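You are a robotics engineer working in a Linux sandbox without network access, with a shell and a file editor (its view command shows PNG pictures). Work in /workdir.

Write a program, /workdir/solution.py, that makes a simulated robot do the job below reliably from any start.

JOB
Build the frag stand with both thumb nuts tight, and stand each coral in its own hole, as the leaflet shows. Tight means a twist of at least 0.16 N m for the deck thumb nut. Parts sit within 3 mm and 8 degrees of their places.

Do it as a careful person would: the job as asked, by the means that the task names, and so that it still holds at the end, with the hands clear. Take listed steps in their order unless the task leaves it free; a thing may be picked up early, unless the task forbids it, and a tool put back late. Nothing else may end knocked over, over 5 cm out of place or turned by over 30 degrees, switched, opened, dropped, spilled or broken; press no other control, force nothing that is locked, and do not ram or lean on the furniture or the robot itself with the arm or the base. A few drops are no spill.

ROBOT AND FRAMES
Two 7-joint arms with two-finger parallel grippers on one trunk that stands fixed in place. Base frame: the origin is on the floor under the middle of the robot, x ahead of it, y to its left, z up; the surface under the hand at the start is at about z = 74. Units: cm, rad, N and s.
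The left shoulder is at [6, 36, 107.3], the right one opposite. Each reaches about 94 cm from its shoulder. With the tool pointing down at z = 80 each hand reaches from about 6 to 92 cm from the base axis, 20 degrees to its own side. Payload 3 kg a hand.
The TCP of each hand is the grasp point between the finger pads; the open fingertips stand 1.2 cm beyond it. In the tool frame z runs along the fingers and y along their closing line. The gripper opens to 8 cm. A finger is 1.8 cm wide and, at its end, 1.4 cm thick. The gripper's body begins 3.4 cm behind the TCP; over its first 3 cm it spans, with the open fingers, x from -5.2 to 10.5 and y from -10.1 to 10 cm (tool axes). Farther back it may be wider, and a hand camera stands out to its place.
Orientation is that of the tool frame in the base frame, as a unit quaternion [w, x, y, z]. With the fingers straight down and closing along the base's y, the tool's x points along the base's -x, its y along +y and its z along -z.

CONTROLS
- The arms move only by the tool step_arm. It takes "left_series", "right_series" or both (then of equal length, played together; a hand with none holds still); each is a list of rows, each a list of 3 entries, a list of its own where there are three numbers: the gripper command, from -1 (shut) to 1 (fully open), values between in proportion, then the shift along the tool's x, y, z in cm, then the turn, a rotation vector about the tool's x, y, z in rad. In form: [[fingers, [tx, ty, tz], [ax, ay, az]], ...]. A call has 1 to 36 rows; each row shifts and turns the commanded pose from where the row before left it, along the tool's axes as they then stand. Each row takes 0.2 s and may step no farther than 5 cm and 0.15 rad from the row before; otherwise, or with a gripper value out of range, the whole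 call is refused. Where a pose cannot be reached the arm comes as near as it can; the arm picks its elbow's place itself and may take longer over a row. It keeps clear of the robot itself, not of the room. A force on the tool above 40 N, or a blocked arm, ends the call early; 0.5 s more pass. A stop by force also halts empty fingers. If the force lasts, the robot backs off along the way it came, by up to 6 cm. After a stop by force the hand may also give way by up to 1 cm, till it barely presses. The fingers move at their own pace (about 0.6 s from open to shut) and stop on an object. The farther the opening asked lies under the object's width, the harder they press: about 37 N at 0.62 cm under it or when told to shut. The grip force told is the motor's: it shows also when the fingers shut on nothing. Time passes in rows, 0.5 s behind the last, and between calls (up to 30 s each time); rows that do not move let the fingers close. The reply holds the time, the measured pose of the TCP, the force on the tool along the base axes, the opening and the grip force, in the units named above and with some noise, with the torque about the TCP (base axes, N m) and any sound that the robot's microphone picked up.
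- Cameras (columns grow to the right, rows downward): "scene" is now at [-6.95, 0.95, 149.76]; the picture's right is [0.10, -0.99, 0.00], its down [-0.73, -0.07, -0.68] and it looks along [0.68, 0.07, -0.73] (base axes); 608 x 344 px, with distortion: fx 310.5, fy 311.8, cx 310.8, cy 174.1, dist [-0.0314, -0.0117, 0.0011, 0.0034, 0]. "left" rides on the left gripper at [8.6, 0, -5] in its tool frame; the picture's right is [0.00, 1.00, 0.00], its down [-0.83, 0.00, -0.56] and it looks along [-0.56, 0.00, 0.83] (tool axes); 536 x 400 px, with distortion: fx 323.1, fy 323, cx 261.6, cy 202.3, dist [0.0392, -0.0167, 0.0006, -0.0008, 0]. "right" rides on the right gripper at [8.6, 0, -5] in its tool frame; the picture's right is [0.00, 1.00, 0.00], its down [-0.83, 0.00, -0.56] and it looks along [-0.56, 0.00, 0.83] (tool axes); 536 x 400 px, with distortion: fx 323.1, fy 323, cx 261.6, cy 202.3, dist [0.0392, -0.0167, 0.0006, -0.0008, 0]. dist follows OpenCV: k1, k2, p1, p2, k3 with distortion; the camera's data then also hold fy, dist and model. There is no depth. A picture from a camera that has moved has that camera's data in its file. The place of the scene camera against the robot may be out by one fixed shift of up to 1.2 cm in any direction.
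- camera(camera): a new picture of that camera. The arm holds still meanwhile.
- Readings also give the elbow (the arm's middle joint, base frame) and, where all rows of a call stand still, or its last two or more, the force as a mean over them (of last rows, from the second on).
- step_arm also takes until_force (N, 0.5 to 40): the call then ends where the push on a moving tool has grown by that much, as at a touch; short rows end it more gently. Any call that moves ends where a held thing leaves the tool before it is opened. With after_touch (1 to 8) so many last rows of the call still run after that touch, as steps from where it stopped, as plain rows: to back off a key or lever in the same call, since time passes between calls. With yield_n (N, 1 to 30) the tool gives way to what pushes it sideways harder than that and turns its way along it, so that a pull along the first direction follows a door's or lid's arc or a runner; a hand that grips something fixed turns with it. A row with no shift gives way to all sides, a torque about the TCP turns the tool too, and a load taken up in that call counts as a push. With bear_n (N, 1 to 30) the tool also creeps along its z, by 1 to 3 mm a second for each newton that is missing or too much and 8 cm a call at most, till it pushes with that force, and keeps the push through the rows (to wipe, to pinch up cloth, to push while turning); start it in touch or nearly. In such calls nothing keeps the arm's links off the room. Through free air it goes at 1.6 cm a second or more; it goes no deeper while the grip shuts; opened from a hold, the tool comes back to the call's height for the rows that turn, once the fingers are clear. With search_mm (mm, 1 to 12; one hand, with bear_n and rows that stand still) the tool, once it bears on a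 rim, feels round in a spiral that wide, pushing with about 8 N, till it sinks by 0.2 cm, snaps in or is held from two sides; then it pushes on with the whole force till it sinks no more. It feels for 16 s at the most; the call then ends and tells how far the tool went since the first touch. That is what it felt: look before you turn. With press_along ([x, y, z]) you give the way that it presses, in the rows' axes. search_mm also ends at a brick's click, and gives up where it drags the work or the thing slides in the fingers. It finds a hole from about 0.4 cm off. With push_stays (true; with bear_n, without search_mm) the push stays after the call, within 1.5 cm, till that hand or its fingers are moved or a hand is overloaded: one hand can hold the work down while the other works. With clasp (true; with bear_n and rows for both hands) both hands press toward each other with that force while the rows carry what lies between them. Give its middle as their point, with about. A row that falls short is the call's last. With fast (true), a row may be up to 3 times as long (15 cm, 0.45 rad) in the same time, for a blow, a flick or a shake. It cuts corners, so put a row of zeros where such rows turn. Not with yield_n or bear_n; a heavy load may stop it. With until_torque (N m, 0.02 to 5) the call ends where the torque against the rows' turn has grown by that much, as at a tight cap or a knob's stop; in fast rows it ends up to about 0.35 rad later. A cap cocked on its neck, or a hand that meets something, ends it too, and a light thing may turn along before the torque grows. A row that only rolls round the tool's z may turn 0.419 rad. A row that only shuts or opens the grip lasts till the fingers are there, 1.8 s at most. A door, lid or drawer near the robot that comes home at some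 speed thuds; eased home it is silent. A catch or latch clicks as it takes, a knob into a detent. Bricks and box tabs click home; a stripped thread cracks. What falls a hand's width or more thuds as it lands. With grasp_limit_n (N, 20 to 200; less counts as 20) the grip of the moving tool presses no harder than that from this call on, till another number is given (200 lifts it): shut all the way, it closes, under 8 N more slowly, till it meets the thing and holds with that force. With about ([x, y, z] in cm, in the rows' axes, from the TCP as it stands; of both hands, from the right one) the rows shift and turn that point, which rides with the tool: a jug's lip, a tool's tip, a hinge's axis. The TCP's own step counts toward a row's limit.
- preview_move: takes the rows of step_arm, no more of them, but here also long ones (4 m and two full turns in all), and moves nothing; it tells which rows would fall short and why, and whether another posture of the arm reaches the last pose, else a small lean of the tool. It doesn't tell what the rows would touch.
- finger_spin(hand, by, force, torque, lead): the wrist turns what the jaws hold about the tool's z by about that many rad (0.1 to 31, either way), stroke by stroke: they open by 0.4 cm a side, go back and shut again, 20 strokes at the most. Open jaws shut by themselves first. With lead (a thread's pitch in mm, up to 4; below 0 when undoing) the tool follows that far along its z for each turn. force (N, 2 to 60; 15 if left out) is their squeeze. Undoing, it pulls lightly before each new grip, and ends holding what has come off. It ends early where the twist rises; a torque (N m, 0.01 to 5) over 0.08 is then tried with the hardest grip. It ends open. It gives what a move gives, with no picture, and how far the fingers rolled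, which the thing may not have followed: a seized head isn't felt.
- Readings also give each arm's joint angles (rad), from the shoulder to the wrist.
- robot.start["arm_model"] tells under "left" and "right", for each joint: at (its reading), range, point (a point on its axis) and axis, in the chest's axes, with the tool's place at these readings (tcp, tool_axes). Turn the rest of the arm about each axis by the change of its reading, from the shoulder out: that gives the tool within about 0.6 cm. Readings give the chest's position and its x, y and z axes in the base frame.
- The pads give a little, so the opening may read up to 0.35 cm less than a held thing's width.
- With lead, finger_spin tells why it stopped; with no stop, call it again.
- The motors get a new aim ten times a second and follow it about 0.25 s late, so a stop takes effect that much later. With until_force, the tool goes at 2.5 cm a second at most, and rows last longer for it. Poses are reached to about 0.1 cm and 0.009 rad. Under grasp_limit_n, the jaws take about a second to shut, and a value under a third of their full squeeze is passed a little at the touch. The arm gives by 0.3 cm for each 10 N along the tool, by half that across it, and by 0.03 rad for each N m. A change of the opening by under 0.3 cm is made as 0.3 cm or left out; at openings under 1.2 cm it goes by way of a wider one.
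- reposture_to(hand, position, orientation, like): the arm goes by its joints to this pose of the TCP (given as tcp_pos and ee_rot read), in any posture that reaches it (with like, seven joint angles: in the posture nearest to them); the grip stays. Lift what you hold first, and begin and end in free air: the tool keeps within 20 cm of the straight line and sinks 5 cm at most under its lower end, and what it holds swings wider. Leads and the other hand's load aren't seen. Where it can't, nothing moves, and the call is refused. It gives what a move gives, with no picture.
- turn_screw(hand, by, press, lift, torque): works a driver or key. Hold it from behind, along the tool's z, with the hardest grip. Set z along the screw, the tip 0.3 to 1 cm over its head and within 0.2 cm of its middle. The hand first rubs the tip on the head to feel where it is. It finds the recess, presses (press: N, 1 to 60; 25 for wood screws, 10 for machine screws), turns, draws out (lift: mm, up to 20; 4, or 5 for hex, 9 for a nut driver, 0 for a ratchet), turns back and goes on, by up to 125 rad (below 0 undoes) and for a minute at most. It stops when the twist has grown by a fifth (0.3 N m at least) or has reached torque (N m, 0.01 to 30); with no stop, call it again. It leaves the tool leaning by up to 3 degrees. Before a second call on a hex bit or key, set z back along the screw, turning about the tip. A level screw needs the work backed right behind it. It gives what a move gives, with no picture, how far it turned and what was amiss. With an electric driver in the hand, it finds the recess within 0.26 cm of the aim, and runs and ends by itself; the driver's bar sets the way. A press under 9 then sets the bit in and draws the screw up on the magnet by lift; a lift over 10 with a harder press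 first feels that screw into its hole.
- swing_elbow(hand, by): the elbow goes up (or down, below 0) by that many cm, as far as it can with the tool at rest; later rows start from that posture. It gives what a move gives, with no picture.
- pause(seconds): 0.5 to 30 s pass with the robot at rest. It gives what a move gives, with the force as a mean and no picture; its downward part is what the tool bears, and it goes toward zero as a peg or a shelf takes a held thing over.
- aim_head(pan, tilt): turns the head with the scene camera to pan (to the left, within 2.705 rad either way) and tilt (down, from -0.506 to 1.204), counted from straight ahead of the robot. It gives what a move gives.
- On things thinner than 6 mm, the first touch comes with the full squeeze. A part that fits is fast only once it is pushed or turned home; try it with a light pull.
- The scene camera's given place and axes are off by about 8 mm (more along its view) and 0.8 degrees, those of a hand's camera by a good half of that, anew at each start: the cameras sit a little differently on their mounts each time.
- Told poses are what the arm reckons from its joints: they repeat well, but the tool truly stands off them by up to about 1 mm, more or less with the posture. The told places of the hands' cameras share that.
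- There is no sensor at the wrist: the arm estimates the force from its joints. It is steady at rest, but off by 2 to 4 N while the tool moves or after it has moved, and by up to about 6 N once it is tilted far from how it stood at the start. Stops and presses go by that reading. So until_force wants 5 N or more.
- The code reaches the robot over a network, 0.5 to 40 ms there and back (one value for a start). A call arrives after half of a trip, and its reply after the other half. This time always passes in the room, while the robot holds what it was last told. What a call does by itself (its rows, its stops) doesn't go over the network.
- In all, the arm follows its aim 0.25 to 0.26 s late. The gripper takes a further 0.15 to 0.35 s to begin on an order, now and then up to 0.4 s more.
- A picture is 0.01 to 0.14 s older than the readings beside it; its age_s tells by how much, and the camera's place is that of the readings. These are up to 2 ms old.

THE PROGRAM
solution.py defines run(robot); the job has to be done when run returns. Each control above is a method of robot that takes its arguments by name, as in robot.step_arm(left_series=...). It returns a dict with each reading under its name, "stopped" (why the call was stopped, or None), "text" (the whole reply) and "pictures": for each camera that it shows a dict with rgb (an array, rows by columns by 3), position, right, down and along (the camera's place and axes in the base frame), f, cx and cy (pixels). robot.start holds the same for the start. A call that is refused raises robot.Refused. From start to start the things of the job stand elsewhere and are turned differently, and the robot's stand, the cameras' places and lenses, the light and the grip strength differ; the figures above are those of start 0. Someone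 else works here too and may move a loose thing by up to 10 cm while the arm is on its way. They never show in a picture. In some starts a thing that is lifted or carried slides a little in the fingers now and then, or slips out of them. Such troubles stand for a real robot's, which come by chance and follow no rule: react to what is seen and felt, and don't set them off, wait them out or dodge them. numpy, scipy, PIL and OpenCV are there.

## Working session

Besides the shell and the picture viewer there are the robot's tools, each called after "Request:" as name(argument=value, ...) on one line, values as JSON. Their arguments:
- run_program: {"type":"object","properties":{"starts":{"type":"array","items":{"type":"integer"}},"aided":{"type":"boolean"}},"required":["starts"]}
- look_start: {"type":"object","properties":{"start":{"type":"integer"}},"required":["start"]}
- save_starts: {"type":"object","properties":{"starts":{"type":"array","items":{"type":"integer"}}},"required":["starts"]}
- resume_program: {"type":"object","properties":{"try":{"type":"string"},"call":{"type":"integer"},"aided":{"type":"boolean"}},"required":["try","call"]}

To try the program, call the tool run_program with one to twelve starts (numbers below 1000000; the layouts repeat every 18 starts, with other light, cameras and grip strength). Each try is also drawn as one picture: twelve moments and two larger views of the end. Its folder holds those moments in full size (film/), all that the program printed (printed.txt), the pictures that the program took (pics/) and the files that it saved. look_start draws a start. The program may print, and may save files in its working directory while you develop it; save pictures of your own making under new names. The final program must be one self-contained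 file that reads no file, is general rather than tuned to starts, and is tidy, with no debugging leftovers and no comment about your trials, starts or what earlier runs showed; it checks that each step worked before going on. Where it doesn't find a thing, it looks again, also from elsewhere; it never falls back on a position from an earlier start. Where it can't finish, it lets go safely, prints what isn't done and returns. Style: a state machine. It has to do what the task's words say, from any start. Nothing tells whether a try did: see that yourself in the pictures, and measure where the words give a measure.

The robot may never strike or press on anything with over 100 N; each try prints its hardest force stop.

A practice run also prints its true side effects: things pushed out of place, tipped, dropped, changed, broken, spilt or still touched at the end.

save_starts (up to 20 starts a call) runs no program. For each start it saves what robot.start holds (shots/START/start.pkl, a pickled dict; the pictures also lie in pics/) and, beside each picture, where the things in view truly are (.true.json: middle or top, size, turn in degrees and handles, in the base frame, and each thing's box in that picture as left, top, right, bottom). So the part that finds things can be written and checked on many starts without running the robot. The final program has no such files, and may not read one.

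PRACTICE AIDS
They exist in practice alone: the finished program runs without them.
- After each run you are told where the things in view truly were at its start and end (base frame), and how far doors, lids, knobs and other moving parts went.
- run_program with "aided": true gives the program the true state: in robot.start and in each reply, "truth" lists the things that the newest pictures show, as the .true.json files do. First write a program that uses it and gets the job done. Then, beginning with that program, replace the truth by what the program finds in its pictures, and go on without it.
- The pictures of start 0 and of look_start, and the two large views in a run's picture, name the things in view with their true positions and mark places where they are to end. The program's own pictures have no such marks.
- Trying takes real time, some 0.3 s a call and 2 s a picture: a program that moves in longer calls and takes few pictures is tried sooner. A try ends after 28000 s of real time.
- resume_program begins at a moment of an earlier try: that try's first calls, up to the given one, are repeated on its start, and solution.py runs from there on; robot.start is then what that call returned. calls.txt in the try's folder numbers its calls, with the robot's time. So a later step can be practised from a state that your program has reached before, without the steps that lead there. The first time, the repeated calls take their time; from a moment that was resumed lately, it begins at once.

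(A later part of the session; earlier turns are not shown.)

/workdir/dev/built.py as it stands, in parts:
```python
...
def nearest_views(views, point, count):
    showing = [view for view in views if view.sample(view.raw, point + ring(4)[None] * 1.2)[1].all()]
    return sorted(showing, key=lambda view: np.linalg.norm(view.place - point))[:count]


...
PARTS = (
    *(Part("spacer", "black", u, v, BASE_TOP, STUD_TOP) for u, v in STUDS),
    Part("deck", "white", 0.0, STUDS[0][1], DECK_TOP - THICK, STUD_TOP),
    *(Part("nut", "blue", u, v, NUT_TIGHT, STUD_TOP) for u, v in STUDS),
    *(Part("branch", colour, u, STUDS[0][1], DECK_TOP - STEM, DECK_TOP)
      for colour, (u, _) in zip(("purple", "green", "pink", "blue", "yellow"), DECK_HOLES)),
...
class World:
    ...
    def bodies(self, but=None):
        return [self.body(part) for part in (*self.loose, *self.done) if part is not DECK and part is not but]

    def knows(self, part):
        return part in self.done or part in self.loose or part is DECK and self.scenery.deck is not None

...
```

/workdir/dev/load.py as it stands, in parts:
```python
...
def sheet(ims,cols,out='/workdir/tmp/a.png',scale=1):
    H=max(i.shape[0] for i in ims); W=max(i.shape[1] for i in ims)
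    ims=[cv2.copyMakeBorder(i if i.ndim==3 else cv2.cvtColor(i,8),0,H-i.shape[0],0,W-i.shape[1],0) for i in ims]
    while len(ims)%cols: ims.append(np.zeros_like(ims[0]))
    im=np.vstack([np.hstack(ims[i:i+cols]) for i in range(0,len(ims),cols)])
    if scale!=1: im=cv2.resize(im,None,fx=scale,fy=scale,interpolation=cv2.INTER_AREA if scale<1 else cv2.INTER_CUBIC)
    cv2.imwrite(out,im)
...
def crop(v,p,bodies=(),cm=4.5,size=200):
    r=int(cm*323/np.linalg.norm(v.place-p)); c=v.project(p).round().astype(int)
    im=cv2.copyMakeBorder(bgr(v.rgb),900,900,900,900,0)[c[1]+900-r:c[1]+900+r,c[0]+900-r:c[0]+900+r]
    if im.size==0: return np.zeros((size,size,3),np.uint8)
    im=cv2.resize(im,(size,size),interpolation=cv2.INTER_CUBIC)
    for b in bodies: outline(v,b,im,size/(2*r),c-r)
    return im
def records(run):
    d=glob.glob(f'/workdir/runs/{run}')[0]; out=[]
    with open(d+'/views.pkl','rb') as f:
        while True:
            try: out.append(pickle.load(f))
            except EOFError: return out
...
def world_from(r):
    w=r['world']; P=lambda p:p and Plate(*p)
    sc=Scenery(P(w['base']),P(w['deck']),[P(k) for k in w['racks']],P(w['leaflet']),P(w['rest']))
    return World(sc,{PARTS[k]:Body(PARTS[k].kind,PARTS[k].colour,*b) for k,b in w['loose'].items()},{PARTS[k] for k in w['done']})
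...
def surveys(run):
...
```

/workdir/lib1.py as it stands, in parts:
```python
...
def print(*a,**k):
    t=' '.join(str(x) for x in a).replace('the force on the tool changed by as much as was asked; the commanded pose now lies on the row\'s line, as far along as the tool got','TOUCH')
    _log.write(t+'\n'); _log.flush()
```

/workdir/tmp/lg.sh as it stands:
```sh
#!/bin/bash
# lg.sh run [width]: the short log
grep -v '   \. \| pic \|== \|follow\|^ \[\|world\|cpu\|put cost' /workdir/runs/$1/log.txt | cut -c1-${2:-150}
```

Request:
run_program(starts=[91,92,94,95,96,97,99,101], aided=true)

```text
start 91: the program crashed; ended at 541 s after 411 calls; force stops 0; side effects: none; picture: runs/032_start91/film.png
truly, at the start (base frame, cm): frag stand base middle [55.3, -9.8, 78.3], turned -74.0 degrees; upper deck middle [41.1, -12.1, 76.2], turned -80.0 degrees; deck spacer middle [70.9, 3.3, 76.0], turned 119.0 degrees; deck spacer middle [48.1, -38.3, 76.0], turned -4.0 degrees; purple branch coral middle [44.1, -45.9, 77.3], turned -97.0 degrees; green branch coral middle [71.8, -33.6, 77.3], turned -129.0 degrees; pink branch coral middle [41.6, 13.0, 77.3], turned -8.0 degrees; blue branch coral middle [51.3, -46.0, 77.3], turned 84.0 degrees; yellow branch coral middle [42.2, -36.4, 77.3], turned -83.0 degrees; red dome coral middle [39.0, 7.4, 76.2], turned 31.0 degrees; green polyp coral middle [69.8, -23.1, 76.1], turned 97.0 degrees; teal dome coral middle [39.5, 24.4, 76.2], turned 23.0 degrees; orange polyp coral middle [68.7, 10.3, 76.1], turned 81.0 degrees; yellow dome coral middle [57.0, -45.2, 76.2], turned 72.0 degrees; purple polyp coral middle [50.8, 34.2, 76.1], turned 163.0 degrees; deck thumb nut middle [62.4, 9.7, 74.8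], turned 1.0 degrees
truly, at the end (base frame, cm): frag stand base middle [55.3, -9.8, 78.3], turned -74.0 degrees; upper deck middle [58.5, -9.0, 81.4], turned -74.0 degrees; deck spacer middle [54.9, 4.1, 79.0], turned 178.0 degrees; deck spacer middle [62.2, -21.9, 79.0], turned 16.0 degrees; purple branch coral middle [44.1, -45.9, 77.3], turned -97.0 degrees; green branch coral middle [71.8, -33.6, 77.3], turned -129.0 degrees; pink branch coral middle [41.6, 13.0, 77.3], turned -8.0 degrees; blue branch coral middle [51.3, -46.0, 77.3], turned 84.0 degrees; yellow branch coral middle [42.2, -36.4, 77.3], turned -83.0 degrees; red dome coral middle [39.0, 7.4, 76.2], turned 31.0 degrees; green polyp coral middle [69.8, -23.1, 76.1], turned 97.0 degrees; teal dome coral middle [39.5, 24.4, 76.2], turned 23.0 degrees; orange polyp coral middle [72.4, 13.9, 76.1], turned -171.0 degrees; yellow dome coral middle [57.0, -45.2, 76.2], turned 72.0 degrees; purple polyp coral middle [50.8, 34.2, 76.1], turned 163.0 degrees; deck thumb nut middle [67.9, 4.0, 74.8], turned -7.0 degrees

  File "<frozen runpy>", line 88, in _run_code
  File "solution.py", line 2370, in run
    Job(_Proxy(robot)).run()
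    ~~~~~~~~~~~~~~~~~~~~~~^^
  File "solution.py", line 1817, in run
    state = state()
  File "solution.py", line 2411, in choose
    return _choose1(s)
  File "solution.py", line 2338, in g
    try: r = f(s, *a, **k)
             ~^^^^^^^^^^^^
  File "solution.py", line 1972, in choose
    self.errand = self.world.next_errand(self.arms, self.shunned, self.settled)
                  ~~~~~~~~~~~~~~~~~~~~~~^^^^^^^^^^^^^^^^^^^^^^^^^^^^^^^^^^^^^^^
  File "solution.py", line 1728, in next_errand
    other = effort > 2.0 and self.aside(arms, part, shunned[part])
                             ~~~~~~~~~~^^^^^^^^^^^^^^^^^^^^^^^^^^^
  File "solution.py", line 1709, in aside
    errand = self.by_both_hands(arms, part, shunned)
  File "solution.py", line 1638, in by_both_hands
    for errand in self.offers(arms, part, offering_grips(part.kind), shunned)[:8]:
                  ~~~~~~~~~~~^^^^^^^^^^^^^^^^^^^^^^^^^^^^^^^^^^^^^^^^^^^^^^^^
  File "solution.py", line 1633, in offers
    for pick in sorted(self.picks(arm, part, grip, end), key=lambda pick: pick.cost)[:1]]
                       ~~~~~~~~~~^^^^^^^^^^^^^^^^^^^^^^
  File "solution.py", line 1600, in picks
    return stances(arm, grip, body, room, (SLACK, 0.9, 0.36), closings, self.way_out(body))
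  File "solution.py", line 1420, in stances
    reached = room.reaches(arm, poses + [pose.raised(HOVER) for pose in poses]).reshape(2, -1).all(axis=0)
              ~~~~~~~~~~~~^^^^^^^^^^^^^^^^^^^^^^^^^^^^^^^^^^^^^^^^^^^^^^^^^^^^^
  File "solution.py", line 1280, in reaches
    reached, wrists, elbows = arm.chain.solve(poses)
                              ~~~~~~~~~~~~~~~^^^^^^^
  File "solution.py", line 1034, in solve
    error = np.c_[(places - tcp) / 30, turn_vector(goals @ tool.transpose(0, 2, 1))]
                                       ~~~~~~~~~~~^^^^^^^^^^^^^^^^^^^^^^^^^^^^^^^^^
  File "solution.py", line 53, in turn_vector
    return Rotation.from_matrix(matrix).as_rotvec()
           ~~~~~~~~~~~~~~~~~~~~^^^^^^^^
  File "scipy/spatial/transform/_rotation.pyx", line 1143, in scipy.spatial.transform._rotation.Rotation.from_matrix
ValueError: Non-positive determinant (left-handed or null coordinate frame) in rotation matrix 0: [[ 0.    0.    0.  ]
 [ 0.    0.    0.  ]
 [ 0.8  -0.02  0.6 ]].

start 92: the program ran to its end; ended at 282 s after 192 calls; force stops 0; side effects: none; picture: runs/032_start92/film.png
truly, at the start (base frame, cm): frag stand base middle [69.0, -5.6, 78.3], turned -96.0 degrees; upper deck middle [53.9, -5.9, 76.2], turned -97.0 degrees; deck spacer middle [60.3, -1.8, 76.0], turned -13.0 degrees; deck spacer middle [57.7, -23.2, 76.0], turned -38.0 degrees; purple branch coral middle [80.6, -7.6, 77.3], turned 36.0 degrees; green branch coral middle [81.9, -37.4, 77.3], turned 36.0 degrees; pink branch coral middle [83.3, -0.1, 77.3], turned -109.0 degrees; blue branch coral middle [51.5, -47.4, 77.3], turned 46.0 degrees; yellow branch coral middle [65.4, -26.4, 77.3], turned -80.0 degrees; red dome coral middle [57.9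, 16.6, 76.2], turned 157.0 degrees; green polyp coral middle [46.1, -33.3, 76.1], turned 10.0 degrees; teal dome coral middle [83.9, 13.1, 76.2], turned -117.0 degrees; orange polyp coral middle [65.9, 32.1, 76.1], turned 90.0 degrees; yellow dome coral middle [78.3, -23.5, 76.2], turned -87.0 degrees; purple polyp coral middle [48.7, -1.5, 76.1], turned 89.0 degrees; deck thumb nut middle [59.7, 27.1, 74.8], turned 136.0 degrees
truly, at the end (base frame, cm): frag stand base middle [69.0, -5.6, 78.3], turned -96.0 degrees; upper deck middle [53.9, -5.9, 76.2], turned -97.0 degrees; deck spacer middle [60.5, -5.2, 75.0], turned 7.0 degrees; deck spacer middle [57.7, -23.2, 76.0], turned -38.0 degrees; purple branch coral middle [59.4, -36.4, 78.1], turned 16.0 degrees; green branch coral middle [81.9, -37.4, 77.3], turned 36.0 degrees; pink branch coral middle [72.3, 21.6, 78.1], turned -99.0 degrees; blue branch coral middle [51.5, -47.4, 77.3], turned 46.0 degrees; yellow branch coral middle [65.4, -26.4, 77.3], turned -80.0 degrees; red dome coral middle [57.9, 16.6, 76.2], turned 157.0 degrees; green polyp coral middle [46.1, -33.3, 76.1], turned 10.0 degrees; teal dome coral middle [83.9, 13.1, 76.2], turned -117.0 degrees; orange polyp coral middle [65.9, 32.1, 76.1], turned 90.0 degrees; yellow dome coral middle [78.3, -23.5, 76.2], turned -87.0 degrees; purple polyp coral middle [71.0, -37.6, 76.9], turned 39.0 degrees; deck thumb nut middle [59.7, 27.1, 74.8], turned 136.0 degrees
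lift: the left arm did not get there: chaos: the held thing left the tool
choose: the black spacer cannot be found or got at
Not done: black spacer, black spacer, white deck, blue nut, blue nut, purple branch coral, green branch coral, pink branch coral, blue branch coral, yellow branch coral, red dome coral, green polyp coral, teal dome coral, orange polyp coral, yellow dome coral, purple polyp coral.

start 94: the program ran to its end; ended at 875 s after 578 calls; force stops 0; side effects: none; picture: runs/032_start94/film.png
truly, at the start (base frame, cm): frag stand base middle [68.7, -2.8, 78.3], turned -86.0 degrees; upper deck middle [51.1, -5.4, 76.2], turned -88.0 degrees; deck spacer middle [48.3, 33.3, 76.0], turned -106.0 degrees; deck spacer middle [56.8, -33.4, 76.0], turned 77.0 degrees; purple branch coral middle [57.2, -38.2, 77.3], turned 76.0 degrees; green branch coral middle [86.0, -39.3, 77.3], turned 135.0 degrees; pink branch coral middle [54.8, 27.2, 77.3], turned -95.0 degrees; blue branch coral middle [74.4, -21.0, 77.3], turned -63.0 degrees; yellow branch coral middle [80.7, -10.6, 77.3], turned 41.0 degrees; red dome coral middle [79.8, 26.3, 76.2], turned -135.0 degrees; green polyp coral middle [86.8, -26.5, 76.1], turned 120.0 degrees; teal dome coral middle [75.7, 34.0, 76.2], turned -47.0 degrees; orange polyp coral middle [57.6, 12.1, 76.1], turned 51.0 degrees; yellow dome coral middle [55.2, -24.4, 76.2], turned 75.0 degrees; purple polyp coral middle [81.4, 12.2, 76.1], turned 141.0 degrees; deck thumb nut middle [62.4, 38.9, 74.8], turned -60.0 degrees
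truly, at the end (base frame, cm): frag stand base middle [68.5, -2.9, 78.3], turned -87.0 degrees; upper deck middle [71.9, -2.8, 81.4], turned -87.0 degrees; deck spacer middle [71.1, 10.8, 79.0], turned 145.0 degrees; deck spacer middle [72.7, -16.2, 79.0], turned 86.0 degrees; purple branch coral middle [57.2, -38.2, 77.3], turned 76.0 degrees; green branch coral middle [86.0, -39.3, 77.3], turned 135.0 degrees; pink branch coral middle [54.8, 27.2, 77.3], turned -95.0 degrees; blue branch coral middle [74.4, -21.0, 77.3], turned -63.0 degrees; yellow branch coral middle [80.7, -10.6, 77.3], turned 41.0 degrees; red dome coral middle [79.8, 26.3, 76.2], turned -135.0 degrees; green polyp coral middle [86.8, -26.5, 76.1], turned 120.0 degrees; teal dome coral middle [75.7, 34.0, 76.2], turned -47.0 degrees; orange polyp coral middle [57.6, 12.1, 76.1], turned 51.0 degrees; yellow dome coral middle [55.2, -24.4, 76.2], turned 75.0 degrees; purple polyp coral middle [81.4, 12.2, 76.1], turned 141.0 degrees; deck thumb nut middle [71.0, 10.8, 82.6], turned -86.0 degrees
carry: the left arm did not get there: chaos: the held thing left the tool
carry: the left arm did not get there: chaos: the held thing left the tool
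carry: the right arm did not get there: chaos: the held thing left the tool
lift: the left arm did not get there: chaos: the held thing left the tool
carry: the left arm did not get there: chaos: the held thing left the tool
Not done: purple branch coral, green branch coral, pink branch coral, blue branch coral, yellow branch coral, red dome coral, green polyp coral, teal dome coral, orange polyp coral, yellow dome coral, purple polyp coral.

start 95: the program ran to its end; ended at 877 s after 606 calls; force stops 0; side effects: none; picture: runs/032_start95/film.png
truly, at the start (base frame, cm): frag stand base middle [53.6, 3.0, 78.3], turned -88.0 degrees; upper deck middle [41.1, -5.1, 76.2], turned -86.0 degrees; deck spacer middle [43.2, 28.6, 76.0], turned 126.0 degrees; deck spacer middle [69.0, -3.8, 76.0], turned -179.0 degrees; purple branch coral middle [59.2, -36.2, 77.3], turned 127.0 degrees; green branch coral middle [69.0, -23.7, 77.3], turned 101.0 degrees; pink branch coral middle [68.2, 37.3, 77.3], turned -150.0 degrees; blue branch coral middle [66.1, -16.4, 77.3], turned 131.0 degrees; yellow branch coral middle [42.1, -29.7, 77.3], turned -133.0 degrees; red dome coral middle [65.8, 1.5, 76.2], turned 175.0 degrees; green polyp coral middle [71.1, -40.4, 76.1], turned -15.0 degrees; teal dome coral middle [70.0, 10.5, 76.2], turned -55.0 degrees; orange polyp coral middle [40.6, 23.0, 76.1], turned 99.0 degrees; yellow dome coral middle [71.5, -10.9, 76.2], turned -173.0 degrees; purple polyp coral middle [45.4, 38.3, 76.1], turned -80.0 degrees; deck thumb nut middle [74.3, 29.2, 74.8], turned -58.0 degrees
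truly, at the end (base frame, cm): frag stand base middle [53.6, 2.9, 78.3], turned -88.0 degrees; upper deck middle [56.9, 3.0, 81.4], turned -89.0 degrees; deck spacer middle [56.5, 16.5, 79.0], turned -78.0 degrees; deck spacer middle [57.2, -10.5, 79.0], turned -179.0 degrees; purple branch coral middle [59.2, -36.2, 77.3], turned 127.0 degrees; green branch coral middle [69.0, -23.7, 77.3], turned 101.0 degrees; pink branch coral middle [68.2, 37.3, 77.3], turned -150.0 degrees; blue branch coral middle [66.1, -16.4, 77.3], turned 131.0 degrees; yellow branch coral middle [42.1, -29.7, 77.3], turned -133.0 degrees; red dome coral middle [65.8, 1.5, 76.2], turned 175.0 degrees; green polyp coral middle [71.1, -40.4, 76.1], turned -15.0 degrees; teal dome coral middle [55.1, 30.2, 77.0], turned -45.0 degrees; orange polyp coral middle [40.6, 23.0, 76.1], turned 99.0 degrees; yellow dome coral middle [71.5, -10.9, 76.2], turned -173.0 degrees; purple polyp coral middle [45.4, 38.3, 76.1], turned -80.0 degrees; deck thumb nut middle [56.6, 16.5, 82.6], turned -77.0 degrees
lift: the left arm did not get there: chaos: the held thing left the tool
carry: the right arm did not get there: chaos: the held thing left the tool
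carry: the left arm did not get there: chaos: the held thing left the tool
carry: the left arm did not get there: chaos: the held thing left the tool
lift: the left arm did not get there: chaos: the held thing left the tool
Not done: purple branch coral, green branch coral, pink branch coral, blue branch coral, yellow branch coral, red dome coral, green polyp coral, teal dome coral, orange polyp coral, yellow dome coral, purple polyp coral.

start 96: the program ran to its end; ended at 315 s after 181 calls; force stops 0; side effects: none; picture: runs/032_start96/film.png
truly, at the start (base frame, cm): frag stand base middle [67.4, -4.1, 78.3], turned -94.0 degrees; upper deck middle [50.4, 2.0, 76.2], turned -90.0 degrees; deck spacer middle [58.1, 3.6, 76.0], turned 56.0 degrees; deck spacer middle [58.2, -42.5, 76.0], turned 75.0 degrees; purple branch coral middle [53.4, -32.4, 77.3], turned 91.0 degrees; green branch coral middle [79.0, -12.1, 77.3], turned -127.0 degrees; pink branch coral middle [81.0, 8.8, 77.3], turned -107.0 degrees; blue branch coral middle [53.4, -22.7, 77.3], turned 99.0 degrees; yellow branch coral middle [65.1, -22.2, 77.3], turned 89.0 degrees; red dome coral middle [80.4, 17.4, 76.2], turned -115.0 degrees; green polyp coral middle [78.4, -22.2, 76.1], turned -75.0 degrees; teal dome coral middle [84.2, 23.1, 76.2], turned -83.0 degrees; orange polyp coral middle [63.7, 34.6, 76.1], turned -125.0 degrees; yellow dome coral middle [80.1, -32.4, 76.2], turned 125.0 degrees; purple polyp coral middle [73.4, 13.9, 76.1], turned -81.0 degrees; deck thumb nut middle [54.3, 30.5, 74.8], turned -118.0 degrees
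truly, at the end (base frame, cm): frag stand base middle [67.4, -4.1, 78.3], turned -94.0 degrees; upper deck middle [50.4, 2.0, 76.2], turned -90.0 degrees; deck spacer middle [71.6, 9.3, 79.0], turned -2.0 degrees; deck spacer middle [77.7, -22.9, 75.0], turned -39.0 degrees; purple branch coral middle [53.4, -32.4, 77.3], turned 91.0 degrees; green branch coral middle [79.0, -12.1, 77.3], turned -127.0 degrees; pink branch coral middle [81.0, 8.8, 77.3], turned -107.0 degrees; blue branch coral middle [53.4, -22.7, 77.3], turned 99.0 degrees; yellow branch coral middle [65.1, -22.2, 77.3], turned 89.0 degrees; red dome coral middle [80.4, 17.4, 76.2], turned -115.0 degrees; green polyp coral middle [80.6, -24.6, 75.5], turned -150.0 degrees; teal dome coral middle [84.2, 23.1, 76.2], turned -83.0 degrees; orange polyp coral middle [63.7, 34.6, 76.1], turned -125.0 degrees; yellow dome coral middle [80.1, -32.4, 76.2], turned 125.0 degrees; purple polyp coral middle [73.4, 13.9, 76.1], turned -81.0 degrees; deck thumb nut middle [54.3, 30.5, 74.8], turned -118.0 degrees
carry: the right arm did not get there: chaos: the held thing left the tool
carry: the right arm did not get there: chaos: the held thing left the tool
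choose: the black spacer cannot be found or got at
Not done: black spacer, white deck, blue nut, blue nut, purple branch coral, green branch coral, pink branch coral, blue branch coral, yellow branch coral, red dome coral, green polyp coral, teal dome coral, orange polyp coral, yellow dome coral, purple polyp coral.

start 97: the program ran to its end; ended at 255 s after 134 calls; force stops 0; side effects: none; picture: runs/032_start97/film.png
truly, at the start (base frame, cm): frag stand base middle [66.4, -15.5, 78.3], turned -94.0 degrees; upper deck middle [50.6, -18.8, 76.2], turned -96.0 degrees; deck spacer middle [47.2, 15.6, 76.0], turned -48.0 degrees; deck spacer middle [58.4, -59.0, 76.0], turned -5.0 degrees; purple branch coral middle [49.5, -41.3, 77.3], turned 81.0 degrees; green branch coral middle [50.3, -55.4, 77.3], turned 50.0 degrees; pink branch coral middle [53.7, 2.0, 77.3], turned 112.0 degrees; blue branch coral middle [74.6, -31.0, 77.3], turned 79.0 degrees; yellow branch coral middle [54.3, -49.2, 77.3], turned -7.0 degrees; red dome coral middle [65.3, 3.3, 76.2], turned 2.0 degrees; green polyp coral middle [67.9, -51.6, 76.1], turned 74.0 degrees; teal dome coral middle [54.2, 14.2, 76.2], turned -130.0 degrees; orange polyp coral middle [51.5, 23.9, 76.1], turned -72.0 degrees; yellow dome coral middle [76.5, -47.5, 76.2], turned -54.0 degrees; purple polyp coral middle [81.6, -2.5, 76.1], turned 67.0 degrees; deck thumb nut middle [65.9, 25.0, 74.8], turned -37.0 degrees
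truly, at the end (base frame, cm): frag stand base middle [66.4, -15.5, 78.3], turned -94.0 degrees; upper deck middle [50.6, -18.8, 76.2], turned -96.0 degrees; deck spacer middle [68.1, 2.1, 75.0], turned 10.0 degrees; deck spacer middle [58.4, -59.0, 76.0], turned -5.0 degrees; purple branch coral middle [49.5, -41.3, 77.3], turned 81.0 degrees; green branch coral middle [50.3, -55.4, 77.3], turned 50.0 degrees; pink branch coral middle [53.7, 2.0, 77.3], turned 112.0 degrees; blue branch coral middle [74.6, -31.0, 77.3], turned 79.0 degrees; yellow branch coral middle [54.3, -49.2, 77.3], turned -7.0 degrees; red dome coral middle [71.0, 1.7, 75.5], turned 160.0 degrees; green polyp coral middle [67.9, -51.6, 76.1], turned 74.0 degrees; teal dome coral middle [54.2, 14.2, 76.2], turned -130.0 degrees; orange polyp coral middle [51.5, 23.9, 76.1], turned -72.0 degrees; yellow dome coral middle [76.5, -47.5, 76.2], turned -54.0 degrees; purple polyp coral middle [81.6, -2.5, 76.1], turned 67.0 degrees; deck thumb nut middle [65.9, 25.0, 74.8], turned -37.0 degrees
carry: the left arm did not get there: chaos: the held thing left the tool
choose: the black spacer cannot be found or got at
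Not done: black spacer, black spacer, white deck, blue nut, blue nut, purple branch coral, green branch coral, pink branch coral, blue branch coral, yellow branch coral, red dome coral, green polyp coral, teal dome coral, orange polyp coral, yellow dome coral, purple polyp coral.

start 99: the program ran to its end; ended at 2883 s after 1574 calls; force stops 0; side effects: none; picture: runs/032_start99/film.png
truly, at the start (base frame, cm): frag stand base middle [61.5, 11.7, 78.3], turned -85.0 degrees; upper deck middle [49.6, 10.6, 76.2], turned -84.0 degrees; deck spacer middle [78.4, 6.2, 76.0], turned -155.0 degrees; deck spacer middle [44.5, 7.2, 76.0], turned -5.0 degrees; purple branch coral middle [47.3, -19.1, 77.3], turned 20.0 degrees; green branch coral middle [73.1, 7.6, 77.3], turned -69.0 degrees; pink branch coral middle [76.3, 27.5, 77.3], turned 46.0 degrees; blue branch coral middle [74.6, -4.5, 77.3], turned -15.0 degrees; yellow branch coral middle [70.6, -25.0, 77.3], turned 72.0 degrees; red dome coral middle [48.7, 38.7, 76.2], turned -105.0 degrees; green polyp coral middle [54.5, -14.4, 76.1], turned -121.0 degrees; teal dome coral middle [79.6, 16.3, 76.2], turned 77.0 degrees; orange polyp coral middle [49.3, 47.0, 76.1], turned 25.0 degrees; yellow dome coral middle [92.0, -15.3, 76.2], turned -57.0 degrees; purple polyp coral middle [57.4, 52.5, 76.1], turned 83.0 degrees; deck thumb nut middle [42.5, 29.2, 74.8], turned 110.0 degrees
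truly, at the end (base frame, cm): frag stand base middle [61.5, 11.7, 78.3], turned -85.0 degrees; upper deck middle [49.6, 10.6, 76.2], turned -84.0 degrees; deck spacer middle [78.4, 6.2, 76.0], turned -155.0 degrees; deck spacer middle [44.5, 7.2, 76.0], turned -5.0 degrees; purple branch coral middle [47.3, -19.1, 77.3], turned 20.0 degrees; green branch coral middle [73.1, 7.6, 77.3], turned -69.0 degrees; pink branch coral middle [76.3, 27.5, 77.3], turned 46.0 degrees; blue branch coral middle [74.6, -4.5, 77.3], turned -15.0 degrees; yellow branch coral middle [70.6, -25.0, 77.3], turned 72.0 degrees; red dome coral middle [48.7, 38.7, 76.2], turned -105.0 degrees; green polyp coral middle [54.5, -14.4, 76.1], turned -121.0 degrees; teal dome coral middle [79.6, 16.3, 76.2], turned 77.0 degrees; orange polyp coral middle [49.3, 47.0, 76.1], turned 25.0 degrees; yellow dome coral middle [92.0, -15.3, 76.2], turned -57.0 degrees; purple polyp coral middle [57.4, 52.5, 76.1], turned 83.0 degrees; deck thumb nut middle [42.5, 29.2, 74.8], turned 110.0 degrees
approach: the blue nut is not where it was
approach: the blue nut is not where it was
approach: the blue nut is not where it was
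approach: the blue nut looks different each time
approach: the blue nut is not where it was
approach: the blue nut is not where it was
approach: the blue nut is not where it was
approach: the blue nut looks different each time
approach: the blue nut is not where it was
approach: the blue nut is not where it was
approach: the blue nut is not where it was
approach: the blue nut looks different each time
approach: the blue nut is not where it was
approach: the blue nut is not where it was
approach: the blue nut is not where it was
approach: the blue nut looks different each time
approach: the blue nut is not where it was
approach: the blue nut is not where it was
approach: the blue nut is not where it was
approach: the blue nut looks different each time
approach: the blue nut is not where it was
approach: the blue nut is not where it was
approach: the blue nut is not where it was
approach: the blue nut looks different each time
approach: the blue nut is not where it was
approach: the blue nut is not where it was
approach: the blue nut is not where it was
approach: the blue nut looks different each time
approach: the blue nut is not where it was
approach: the blue nut is not where it was
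Not done: black spacer, black spacer, white deck, blue nut, blue nut, purple branch coral, green branch coral, pink branch coral, blue branch coral, yellow branch coral, red dome coral, green polyp coral, teal dome coral, orange polyp coral, yellow dome coral, purple polyp coral.

start 101: the program ran to its end; ended at 372 s after 230 calls; force stops 0; side effects: none; picture: runs/032_start101/film.png
truly, at the start (base frame, cm): frag stand base middle [56.8, -11.8, 78.3], turned -94.0 degrees; upper deck middle [42.7, -18.5, 76.2], turned -91.0 degrees; deck spacer middle [43.9, 14.6, 76.0], turned -41.0 degrees; deck spacer middle [64.5, -53.2, 76.0], turned -178.0 degrees; purple branch coral middle [40.8, -37.4, 77.3], turned -100.0 degrees; green branch coral middle [74.8, -19.3, 77.3], turned 78.0 degrees; pink branch coral middle [74.9, -9.8, 77.3], turned 6.0 degrees; blue branch coral middle [73.5, -40.3, 77.3], turned -85.0 degrees; yellow branch coral middle [44.7, -50.0, 77.3], turned -83.0 degrees; red dome coral middle [73.3, 6.0, 76.2], turned 121.0 degrees; green polyp coral middle [67.2, -25.5, 76.1], turned 75.0 degrees; teal dome coral middle [69.9, -14.5, 76.2], turned -87.0 degrees; orange polyp coral middle [47.4, 25.6, 76.1], turned -149.0 degrees; yellow dome coral middle [71.9, -53.7, 76.2], turned 21.0 degrees; purple polyp coral middle [46.9, 3.1, 76.1], turned -94.0 degrees; deck thumb nut middle [76.4, 23.3, 74.8], turned 161.0 degrees
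truly, at the end (base frame, cm): frag stand base middle [56.8, -11.8, 78.3], turned -94.0 degrees; upper deck middle [42.7, -18.5, 76.2], turned -91.0 degrees; deck spacer middle [55.2, 5.2, 76.0], turned 54.0 degrees; deck spacer middle [64.5, -53.2, 76.0], turned -178.0 degrees; purple branch coral middle [40.8, -37.4, 77.3], turned -100.0 degrees; green branch coral middle [74.8, -19.3, 77.3], turned 78.0 degrees; pink branch coral middle [74.9, -9.8, 77.3], turned 6.0 degrees; blue branch coral middle [73.5, -40.3, 77.3], turned -85.0 degrees; yellow branch coral middle [44.7, -50.0, 77.3], turned -83.0 degrees; red dome coral middle [73.3, 6.0, 76.2], turned 121.0 degrees; green polyp coral middle [67.2, -25.5, 76.1], turned 75.0 degrees; teal dome coral middle [69.9, -14.5, 76.2], turned -87.0 degrees; orange polyp coral middle [47.4, 25.6, 76.1], turned -149.0 degrees; yellow dome coral middle [71.9, -53.7, 76.2], turned 21.0 degrees; purple polyp coral middle [46.9, 3.1, 76.1], turned -94.0 degrees; deck thumb nut middle [76.4, 23.3, 74.8], turned 161.0 degrees
carry: the left arm did not get there: chaos: the held thing left the tool
carry: the right arm did not get there: chaos: the held thing left the tool
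choose: the black spacer cannot be found or got at
Not done: black spacer, black spacer, white deck, blue nut, blue nut, purple branch coral, green branch coral, pink branch coral, blue branch coral, yellow branch coral, red dome coral, green polyp coral, teal dome coral, orange polyp coral, yellow dome coral, purple polyp coral.
```

```bash
cd /workdir; tmp/lg.sh 032_start99 200 | head -30; grep -m2 -A1 'world' runs/032_start99/log.txt | cut -c1-1500; cat tmp/show.py
```

```text
  47.8 c40    plan blue nut right lean -10 cost 1.6 open 4.0 at [79.48 -3.93 74.  ] tilt 0 ('TABLE', array([53., -9., 74.]))
  73.0 c43 !! TROUBLE approach the blue nut is not where it was score 0.0 share None hshare None
 152.2 c98    plan blue nut right lean -10 cost 3.2 open 4.0 at [79.5  -3.95 74.  ] tilt 0 ('TABLE', array([53., -9., 74.]))
 182.5 c103 !! TROUBLE approach the blue nut is not where it was score 0.0 share None hshare None
 262.5 c158    plan blue nut right lean -10 cost 4.7 open 4.0 at [79.55 -3.97 74.  ] tilt 0 ('TABLE', array([53., -9., 74.]))
 295.1 c163 !! TROUBLE approach the blue nut is not where it was score 0.0 share None hshare None
 369.1 c218    plan blue nut right lean -10 cost 6.2 open 4.0 at [79.52 -3.96 74.  ] tilt 0 ('TABLE', array([53., -9., 74.]))
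 369.1 c218 !! TROUBLE approach the blue nut looks different each time score 0.93 share None hshare None
 426.9 c250    plan blue nut right lean -10 cost 7.5 open 4.0 at [79.5  -3.93 74.  ] tilt 0 ('TABLE', array([50., -9., 74.]))
 452.4 c255 !! TROUBLE approach the blue nut is not where it was score 0.0 share None hshare None
 528.8 c308    plan blue nut right lean -10 cost 9.2 open 4.0 at [79.51 -3.95 74.  ] tilt 0 ('TABLE', array([53., -9., 74.]))
 562.0 c313 !! TROUBLE approach the blue nut is not where it was score 0.0 share None hshare None
 637.2 c368    plan blue nut right lean -10 cost 10.7 open 4.0 at [79.51 -3.96 74.  ] tilt 0 ('TABLE', array([53., -9., 74.]))
 665.7 c373 !! TROUBLE approach the blue nut is not where it was score 0.0 share None hshare None
 744.4 c428    plan blue nut right lean -10 cost 12.3 open 4.0 at [79.52 -3.96 74.  ] tilt 0 ('TABLE', array([53., -9., 74.]))
 744.4 c428 !! TROUBLE approach the blue nut looks different each time score 0.93 share None hshare None
 799.9 c460    plan blue nut right lean -10 cost 13.5 open 4.0 at [79.51 -3.96 74.  ] tilt 0 ('TABLE', array([53., -9., 74.]))
 824.1 c465 !! TROUBLE approach the blue nut is not where it was score 0.0 share None hshare None
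 899.6 c518    plan blue nut right lean -10 cost 15.2 open 4.0 at [79.52 -3.94 74.  ] tilt 0 ('TABLE', array([53., -9., 74.]))
 930.6 c523 !! TROUBLE approach the blue nut is not where it was score 0.0 share None hshare None
1011.4 c578    plan blue nut right lean -10 cost 16.8 open 4.0 at [79.49 -3.96 74.  ] tilt 0 ('TABLE', array([53., -9., 74.]))
1044.7 c583 !! TROUBLE approach the blue nut is not where it was score 0.0 share None hshare None
1123.1 c637    plan blue nut right lean -10 cost 18.3 open 4.0 at [79.51 -3.95 74.  ] tilt 0 ('TABLE', array([53., -9., 74.]))
1123.1 c637 !! TROUBLE approach the blue nut looks different each time score 0.93 share None hshare None
1184.3 c669    plan blue nut right lean -10 cost 19.6 open 4.0 at [79.5  -3.93 74.  ] tilt 0 ('TABLE', array([53., -9., 74.]))
1210.0 c674 !! TROUBLE approach the blue nut is not where it was score 0.0 share None hshare None
1289.5 c727    plan blue nut right lean -10 cost 21.2 open 4.0 at [79.51 -3.96 74.  ] tilt 0 ('TABLE', array([53., -9., 74.]))
1322.3 c732 !! TROUBLE approach the blue nut is not where it was score 0.0 share None hshare None
1404.2 c787    plan blue nut right lean -10 cost 22.6 open 4.0 at [79.51 -3.95 74.  ] tilt 0 ('TABLE', array([50., -9., 74.]))
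1439.0 c792 !! TROUBLE approach the blue nut is not where it was score 0.0 share None hshare None
  47.8 c40    world Scenery(base=Plate(x=(61.51746721495389), y=(11.65467677919804), yaw=(-1.484689968396422), top=77.0), deck=Plate(x=(49.57039425601075), y=(10.540767052105467), yaw=(-1.4748107413260767), top=76.6), racks=[Plate(x=(61.943699630870135), y=(38.36894344973168), yaw=(0.09611096825708097), top=76.4), Plate(x=(67.05873512018152), y=(-14.363835562989511), yaw=(0.09706445659790054), top=76.4)], leaflet=Plate(x=(84.39999999999979), y=(10.4000000000012), yaw=(-1.4660765716752369), top=101.0), rest=Plate(x=(49.57039425601075), y=(10.540767052105467), yaw=(-1.4748107413260767), top=75.8)) done 0 mounts [array([-0.59,  0.41, -0.06,  0.56, -0.33,  0.59]), array([-0.23, -0.39, -0.3 , -0.05, -0.34,  0.76])] 
 [('red dome cor', array([48.86, 38.69, 74.  ]), 0.0), ('orange polyp', array([49.42, 47.05, 74.  ]), 0.0), ('yellow dome ', array([ 92.15, -15.25,  74.  ]), 0.0), ('yellow branc', array([ 70.63, -25.08,  74.  ]), 0.0), ('green polyp ', array([ 54.46, -14.4 ,  74.  ]), 0.0), ('green branch', array([73.12,  7.63, 74.  ]), 0.0), ('teal dome co', array([79.75, 16.22, 74.  ]), 0.0), ('blue nut', array([42.5 , 29.13, 74.  ]), 0.0), ('blue nut', array([79.48, -3.93, 74.  ]), 0.0), ('blue branch ', array([74.57, -4.45, 74.  ]), 0.0), ('purple polyp', array([57.51, 52.57, 74.  ]), 0.0), ('purple branc', array([ 47.24, -19.05,  74.  ]), 0.0), ('pink branch ', array([76.49, 27.46, 74.  ]), 0.0), ('black spacer', array([44.51,  7.23, 74.  ]), 0.0), ('black spacer', array([78.42,  6.12, 74.  ]), 0.0)]
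--
 152.2 c98    world Scenery(base=Plate(x=(61.54372928621765), y=(11.636690707143112), yaw=(-1.4858950798370143), top=77.0), deck=Plate(x=(49.59357363202411), y=(10.549854766456766), yaw=(-1.4753300497537043), top=76.6), racks=[Plate(x=(61.96546421595414), y=(38.3901967618466), yaw=0.09849663935872552, top=76.4), Plate(x=(67.05680150522771), y=(-14.372506299922529), yaw=0.09710958100089884, top=76.4)], leaflet=Plate(x=(84.39999999999979), y=(10.000000000001194), yaw=(-1.4660765716752369), top=101.0), rest=Plate(x=(49.57039425601075), y=(10.540767052105467), yaw=(-1.4748107413260767), top=75.8)) done 0 mounts [array([-0.59,  0.41, -0.06,  0.56, -0.33,  0.59]), array([-0.23, -0.39, -0.3 , -0.05, -0.34,  0.76])] 
 [('red dome cor', array([48.88, 38.7 , 74.  ]), 0.0), ('orange polyp', array([49.38, 47.02, 74.  ]), 0.0), ('yellow dome ', array([ 92.14, -15.24,  74.  ]), 0.0), ('yellow branc', array([ 70.67, -24.98,  74.  ]), 0.0), ('green polyp ', array([ 54.52, -14.33,  74.  ]), 0.0), ('green branch', array([73.19,  7.48, 74.  ]), 0.0), ('teal dome co', array([79.75, 16.19, 74.  ]), 0.0), ('blue nut', array([42.51, 29.16, 74.  ]), 0.0), ('blue nut', array([79.5 , -3.95, 74.  ]), 0.0), ('blue branch ', array([74.6 , -4.37, 74.  ]), 0.0), ('purple polyp', array([57.52, 52.57, 74.  ]), 0.0), ('purple branc', array([ 47.26, -19.05,  74.  ]), 0.0), ('pink branch ', array([76.5 , 27.47, 74.  ]), 0.0), ('black spacer', array([44.52,  7.23, 74.  ]), 0.0), ('black spacer', array([78.44,  6.1 , 74.  ]), 0.0)]
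# show.py run pics...   (picture numbers of the log); draws the errand's body
import sys; sys.path.insert(0,'/workdir/dev')
from load import *
R=records(sys.argv[1]); ims=[]
for n in sys.argv[2:]:
    m=n.endswith('m'); r=R[int(n.rstrip('m'))]; v=view_of(r); im=bgr(v.rgb)
    if r['part'] is not None and r['part']!=2:
        p=PARTS[r['part']]; b=Body(p.kind,p.colour,*r['body'])
        if m: im=bgr(colour_maps(v,p.colour)[...,:3])
        if r['held']: b=Body(p.kind,p.colour,r['grip'][0]@r['arms'][HANDS.index(r['arm'])][1].T+r['arms'][HANDS.index(r['arm'])][0],r['arms'][HANDS.index(r['arm'])][1]@r['grip'][1])
        if r['state']!='let_go': outline(v,b,im)
    cv2.putText(im,f"{n} {r['state']} {r['hand']}",(5,15),0,.5,(0,0,255)); ims.append(im)
sheet(ims,min(len(ims),3))
```

```bash
cd /workdir && grep ' c4[0-4] ' runs/032_start99/log.txt | grep -v world | cut -c1-200; python3 tmp/show.py 032_start99 7 20 41
```

```text
  47.8 c40    pic 19 right
  47.8 c40    cpu 25
  47.8 c40 == choose 
  47.8 c40    plan blue nut right lean -10 cost 1.6 open 4.0 at [79.48 -3.93 74.  ] tilt 0 ('TABLE', array([53., -9., 74.]))
  47.8 c40 == approach blue nut
  73.0 c42    . step r n7 p[79.37, -3.86, 82.72] f[-2.2, -0.5, 0.8] tz-0.07 w4.0 q7 0.202 q3 -0.1   
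  73.0 c43    pic 20 right
  73.0 c43 !! TROUBLE approach the blue nut is not where it was score 0.0 share None hshare None
  73.0 c43 == recover blue nut
  75.0 c44    . paus {'seconds': 1.0}  
```

View /workdir/tmp/a.png

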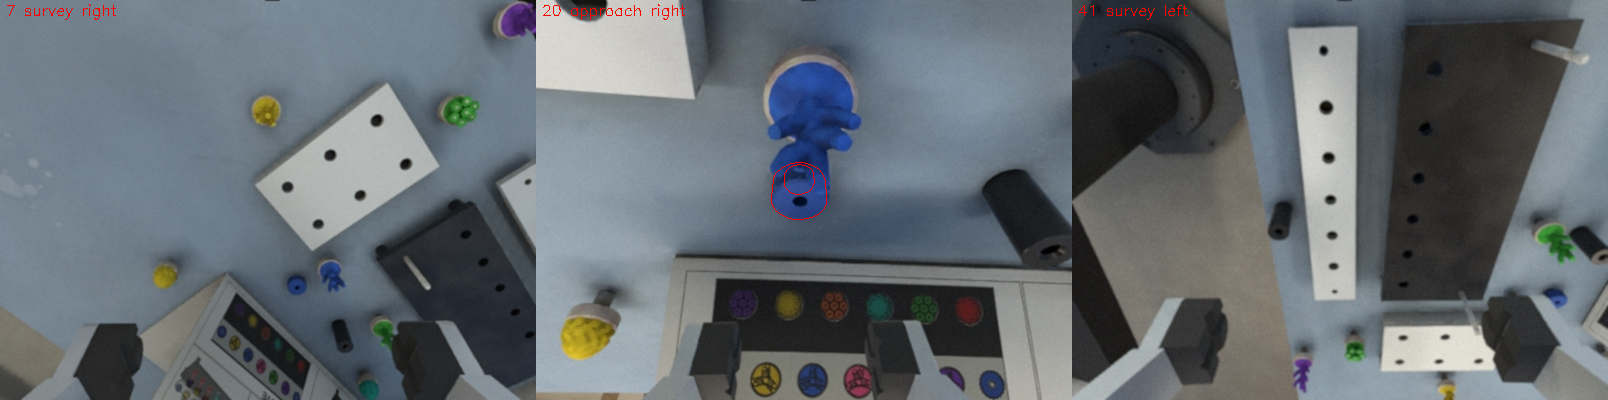

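```bash
cd /workdir && cat > tmp/t52.py <<'E'
# t52.py run name : crops of the last survey round a true thing
import sys; sys.path.insert(0,'/workdir/dev')
from load import *
ims=[]
for run,p in [('032_start92',(60.5,-5.2,75)),('032_start96',(77.7,-22.9,75)),('032_start97',(68.1,2.1,75)),('032_start101',(55.2,5.2,76))]:
    k,views,w,truth=surveys(run)[-1]; p=np.array(p)
    R=records(run); w=world_from(R[-1])
    print(run,k,len(R),[(str(q),b.middle,round(b.tilt,1)) for q,b in w.loose.items() if np.linalg.norm(b.middle-p)<8],[str(q) for q in PARTS if not w.knows(q)])
    near=[b for b in w.bodies() if np.linalg.norm(b.middle-p)<8]
    vs=nearest_views(views,p,6)
    ims+=[crop(v,p,near,7,260) for v in vs]+[np.zeros((260,260,3),np.uint8)]*(6-len(vs))
sheet(ims,6)
E
python3 tmp/t52.py
```

```text
032_start92 50 66 [('black spacer', array([60.45, -5.12, 75.02]), 1.6)] []
032_start96 40 78 [('green polyp coral', array([ 80.74, -24.62,  75.44]), 1.8)] ['black spacer']
032_start97 22 60 [('red dome coral', array([70.99,  1.68, 75.57]), 2.0)] ['black spacer']
032_start101 48 86 [] ['black spacer']
```

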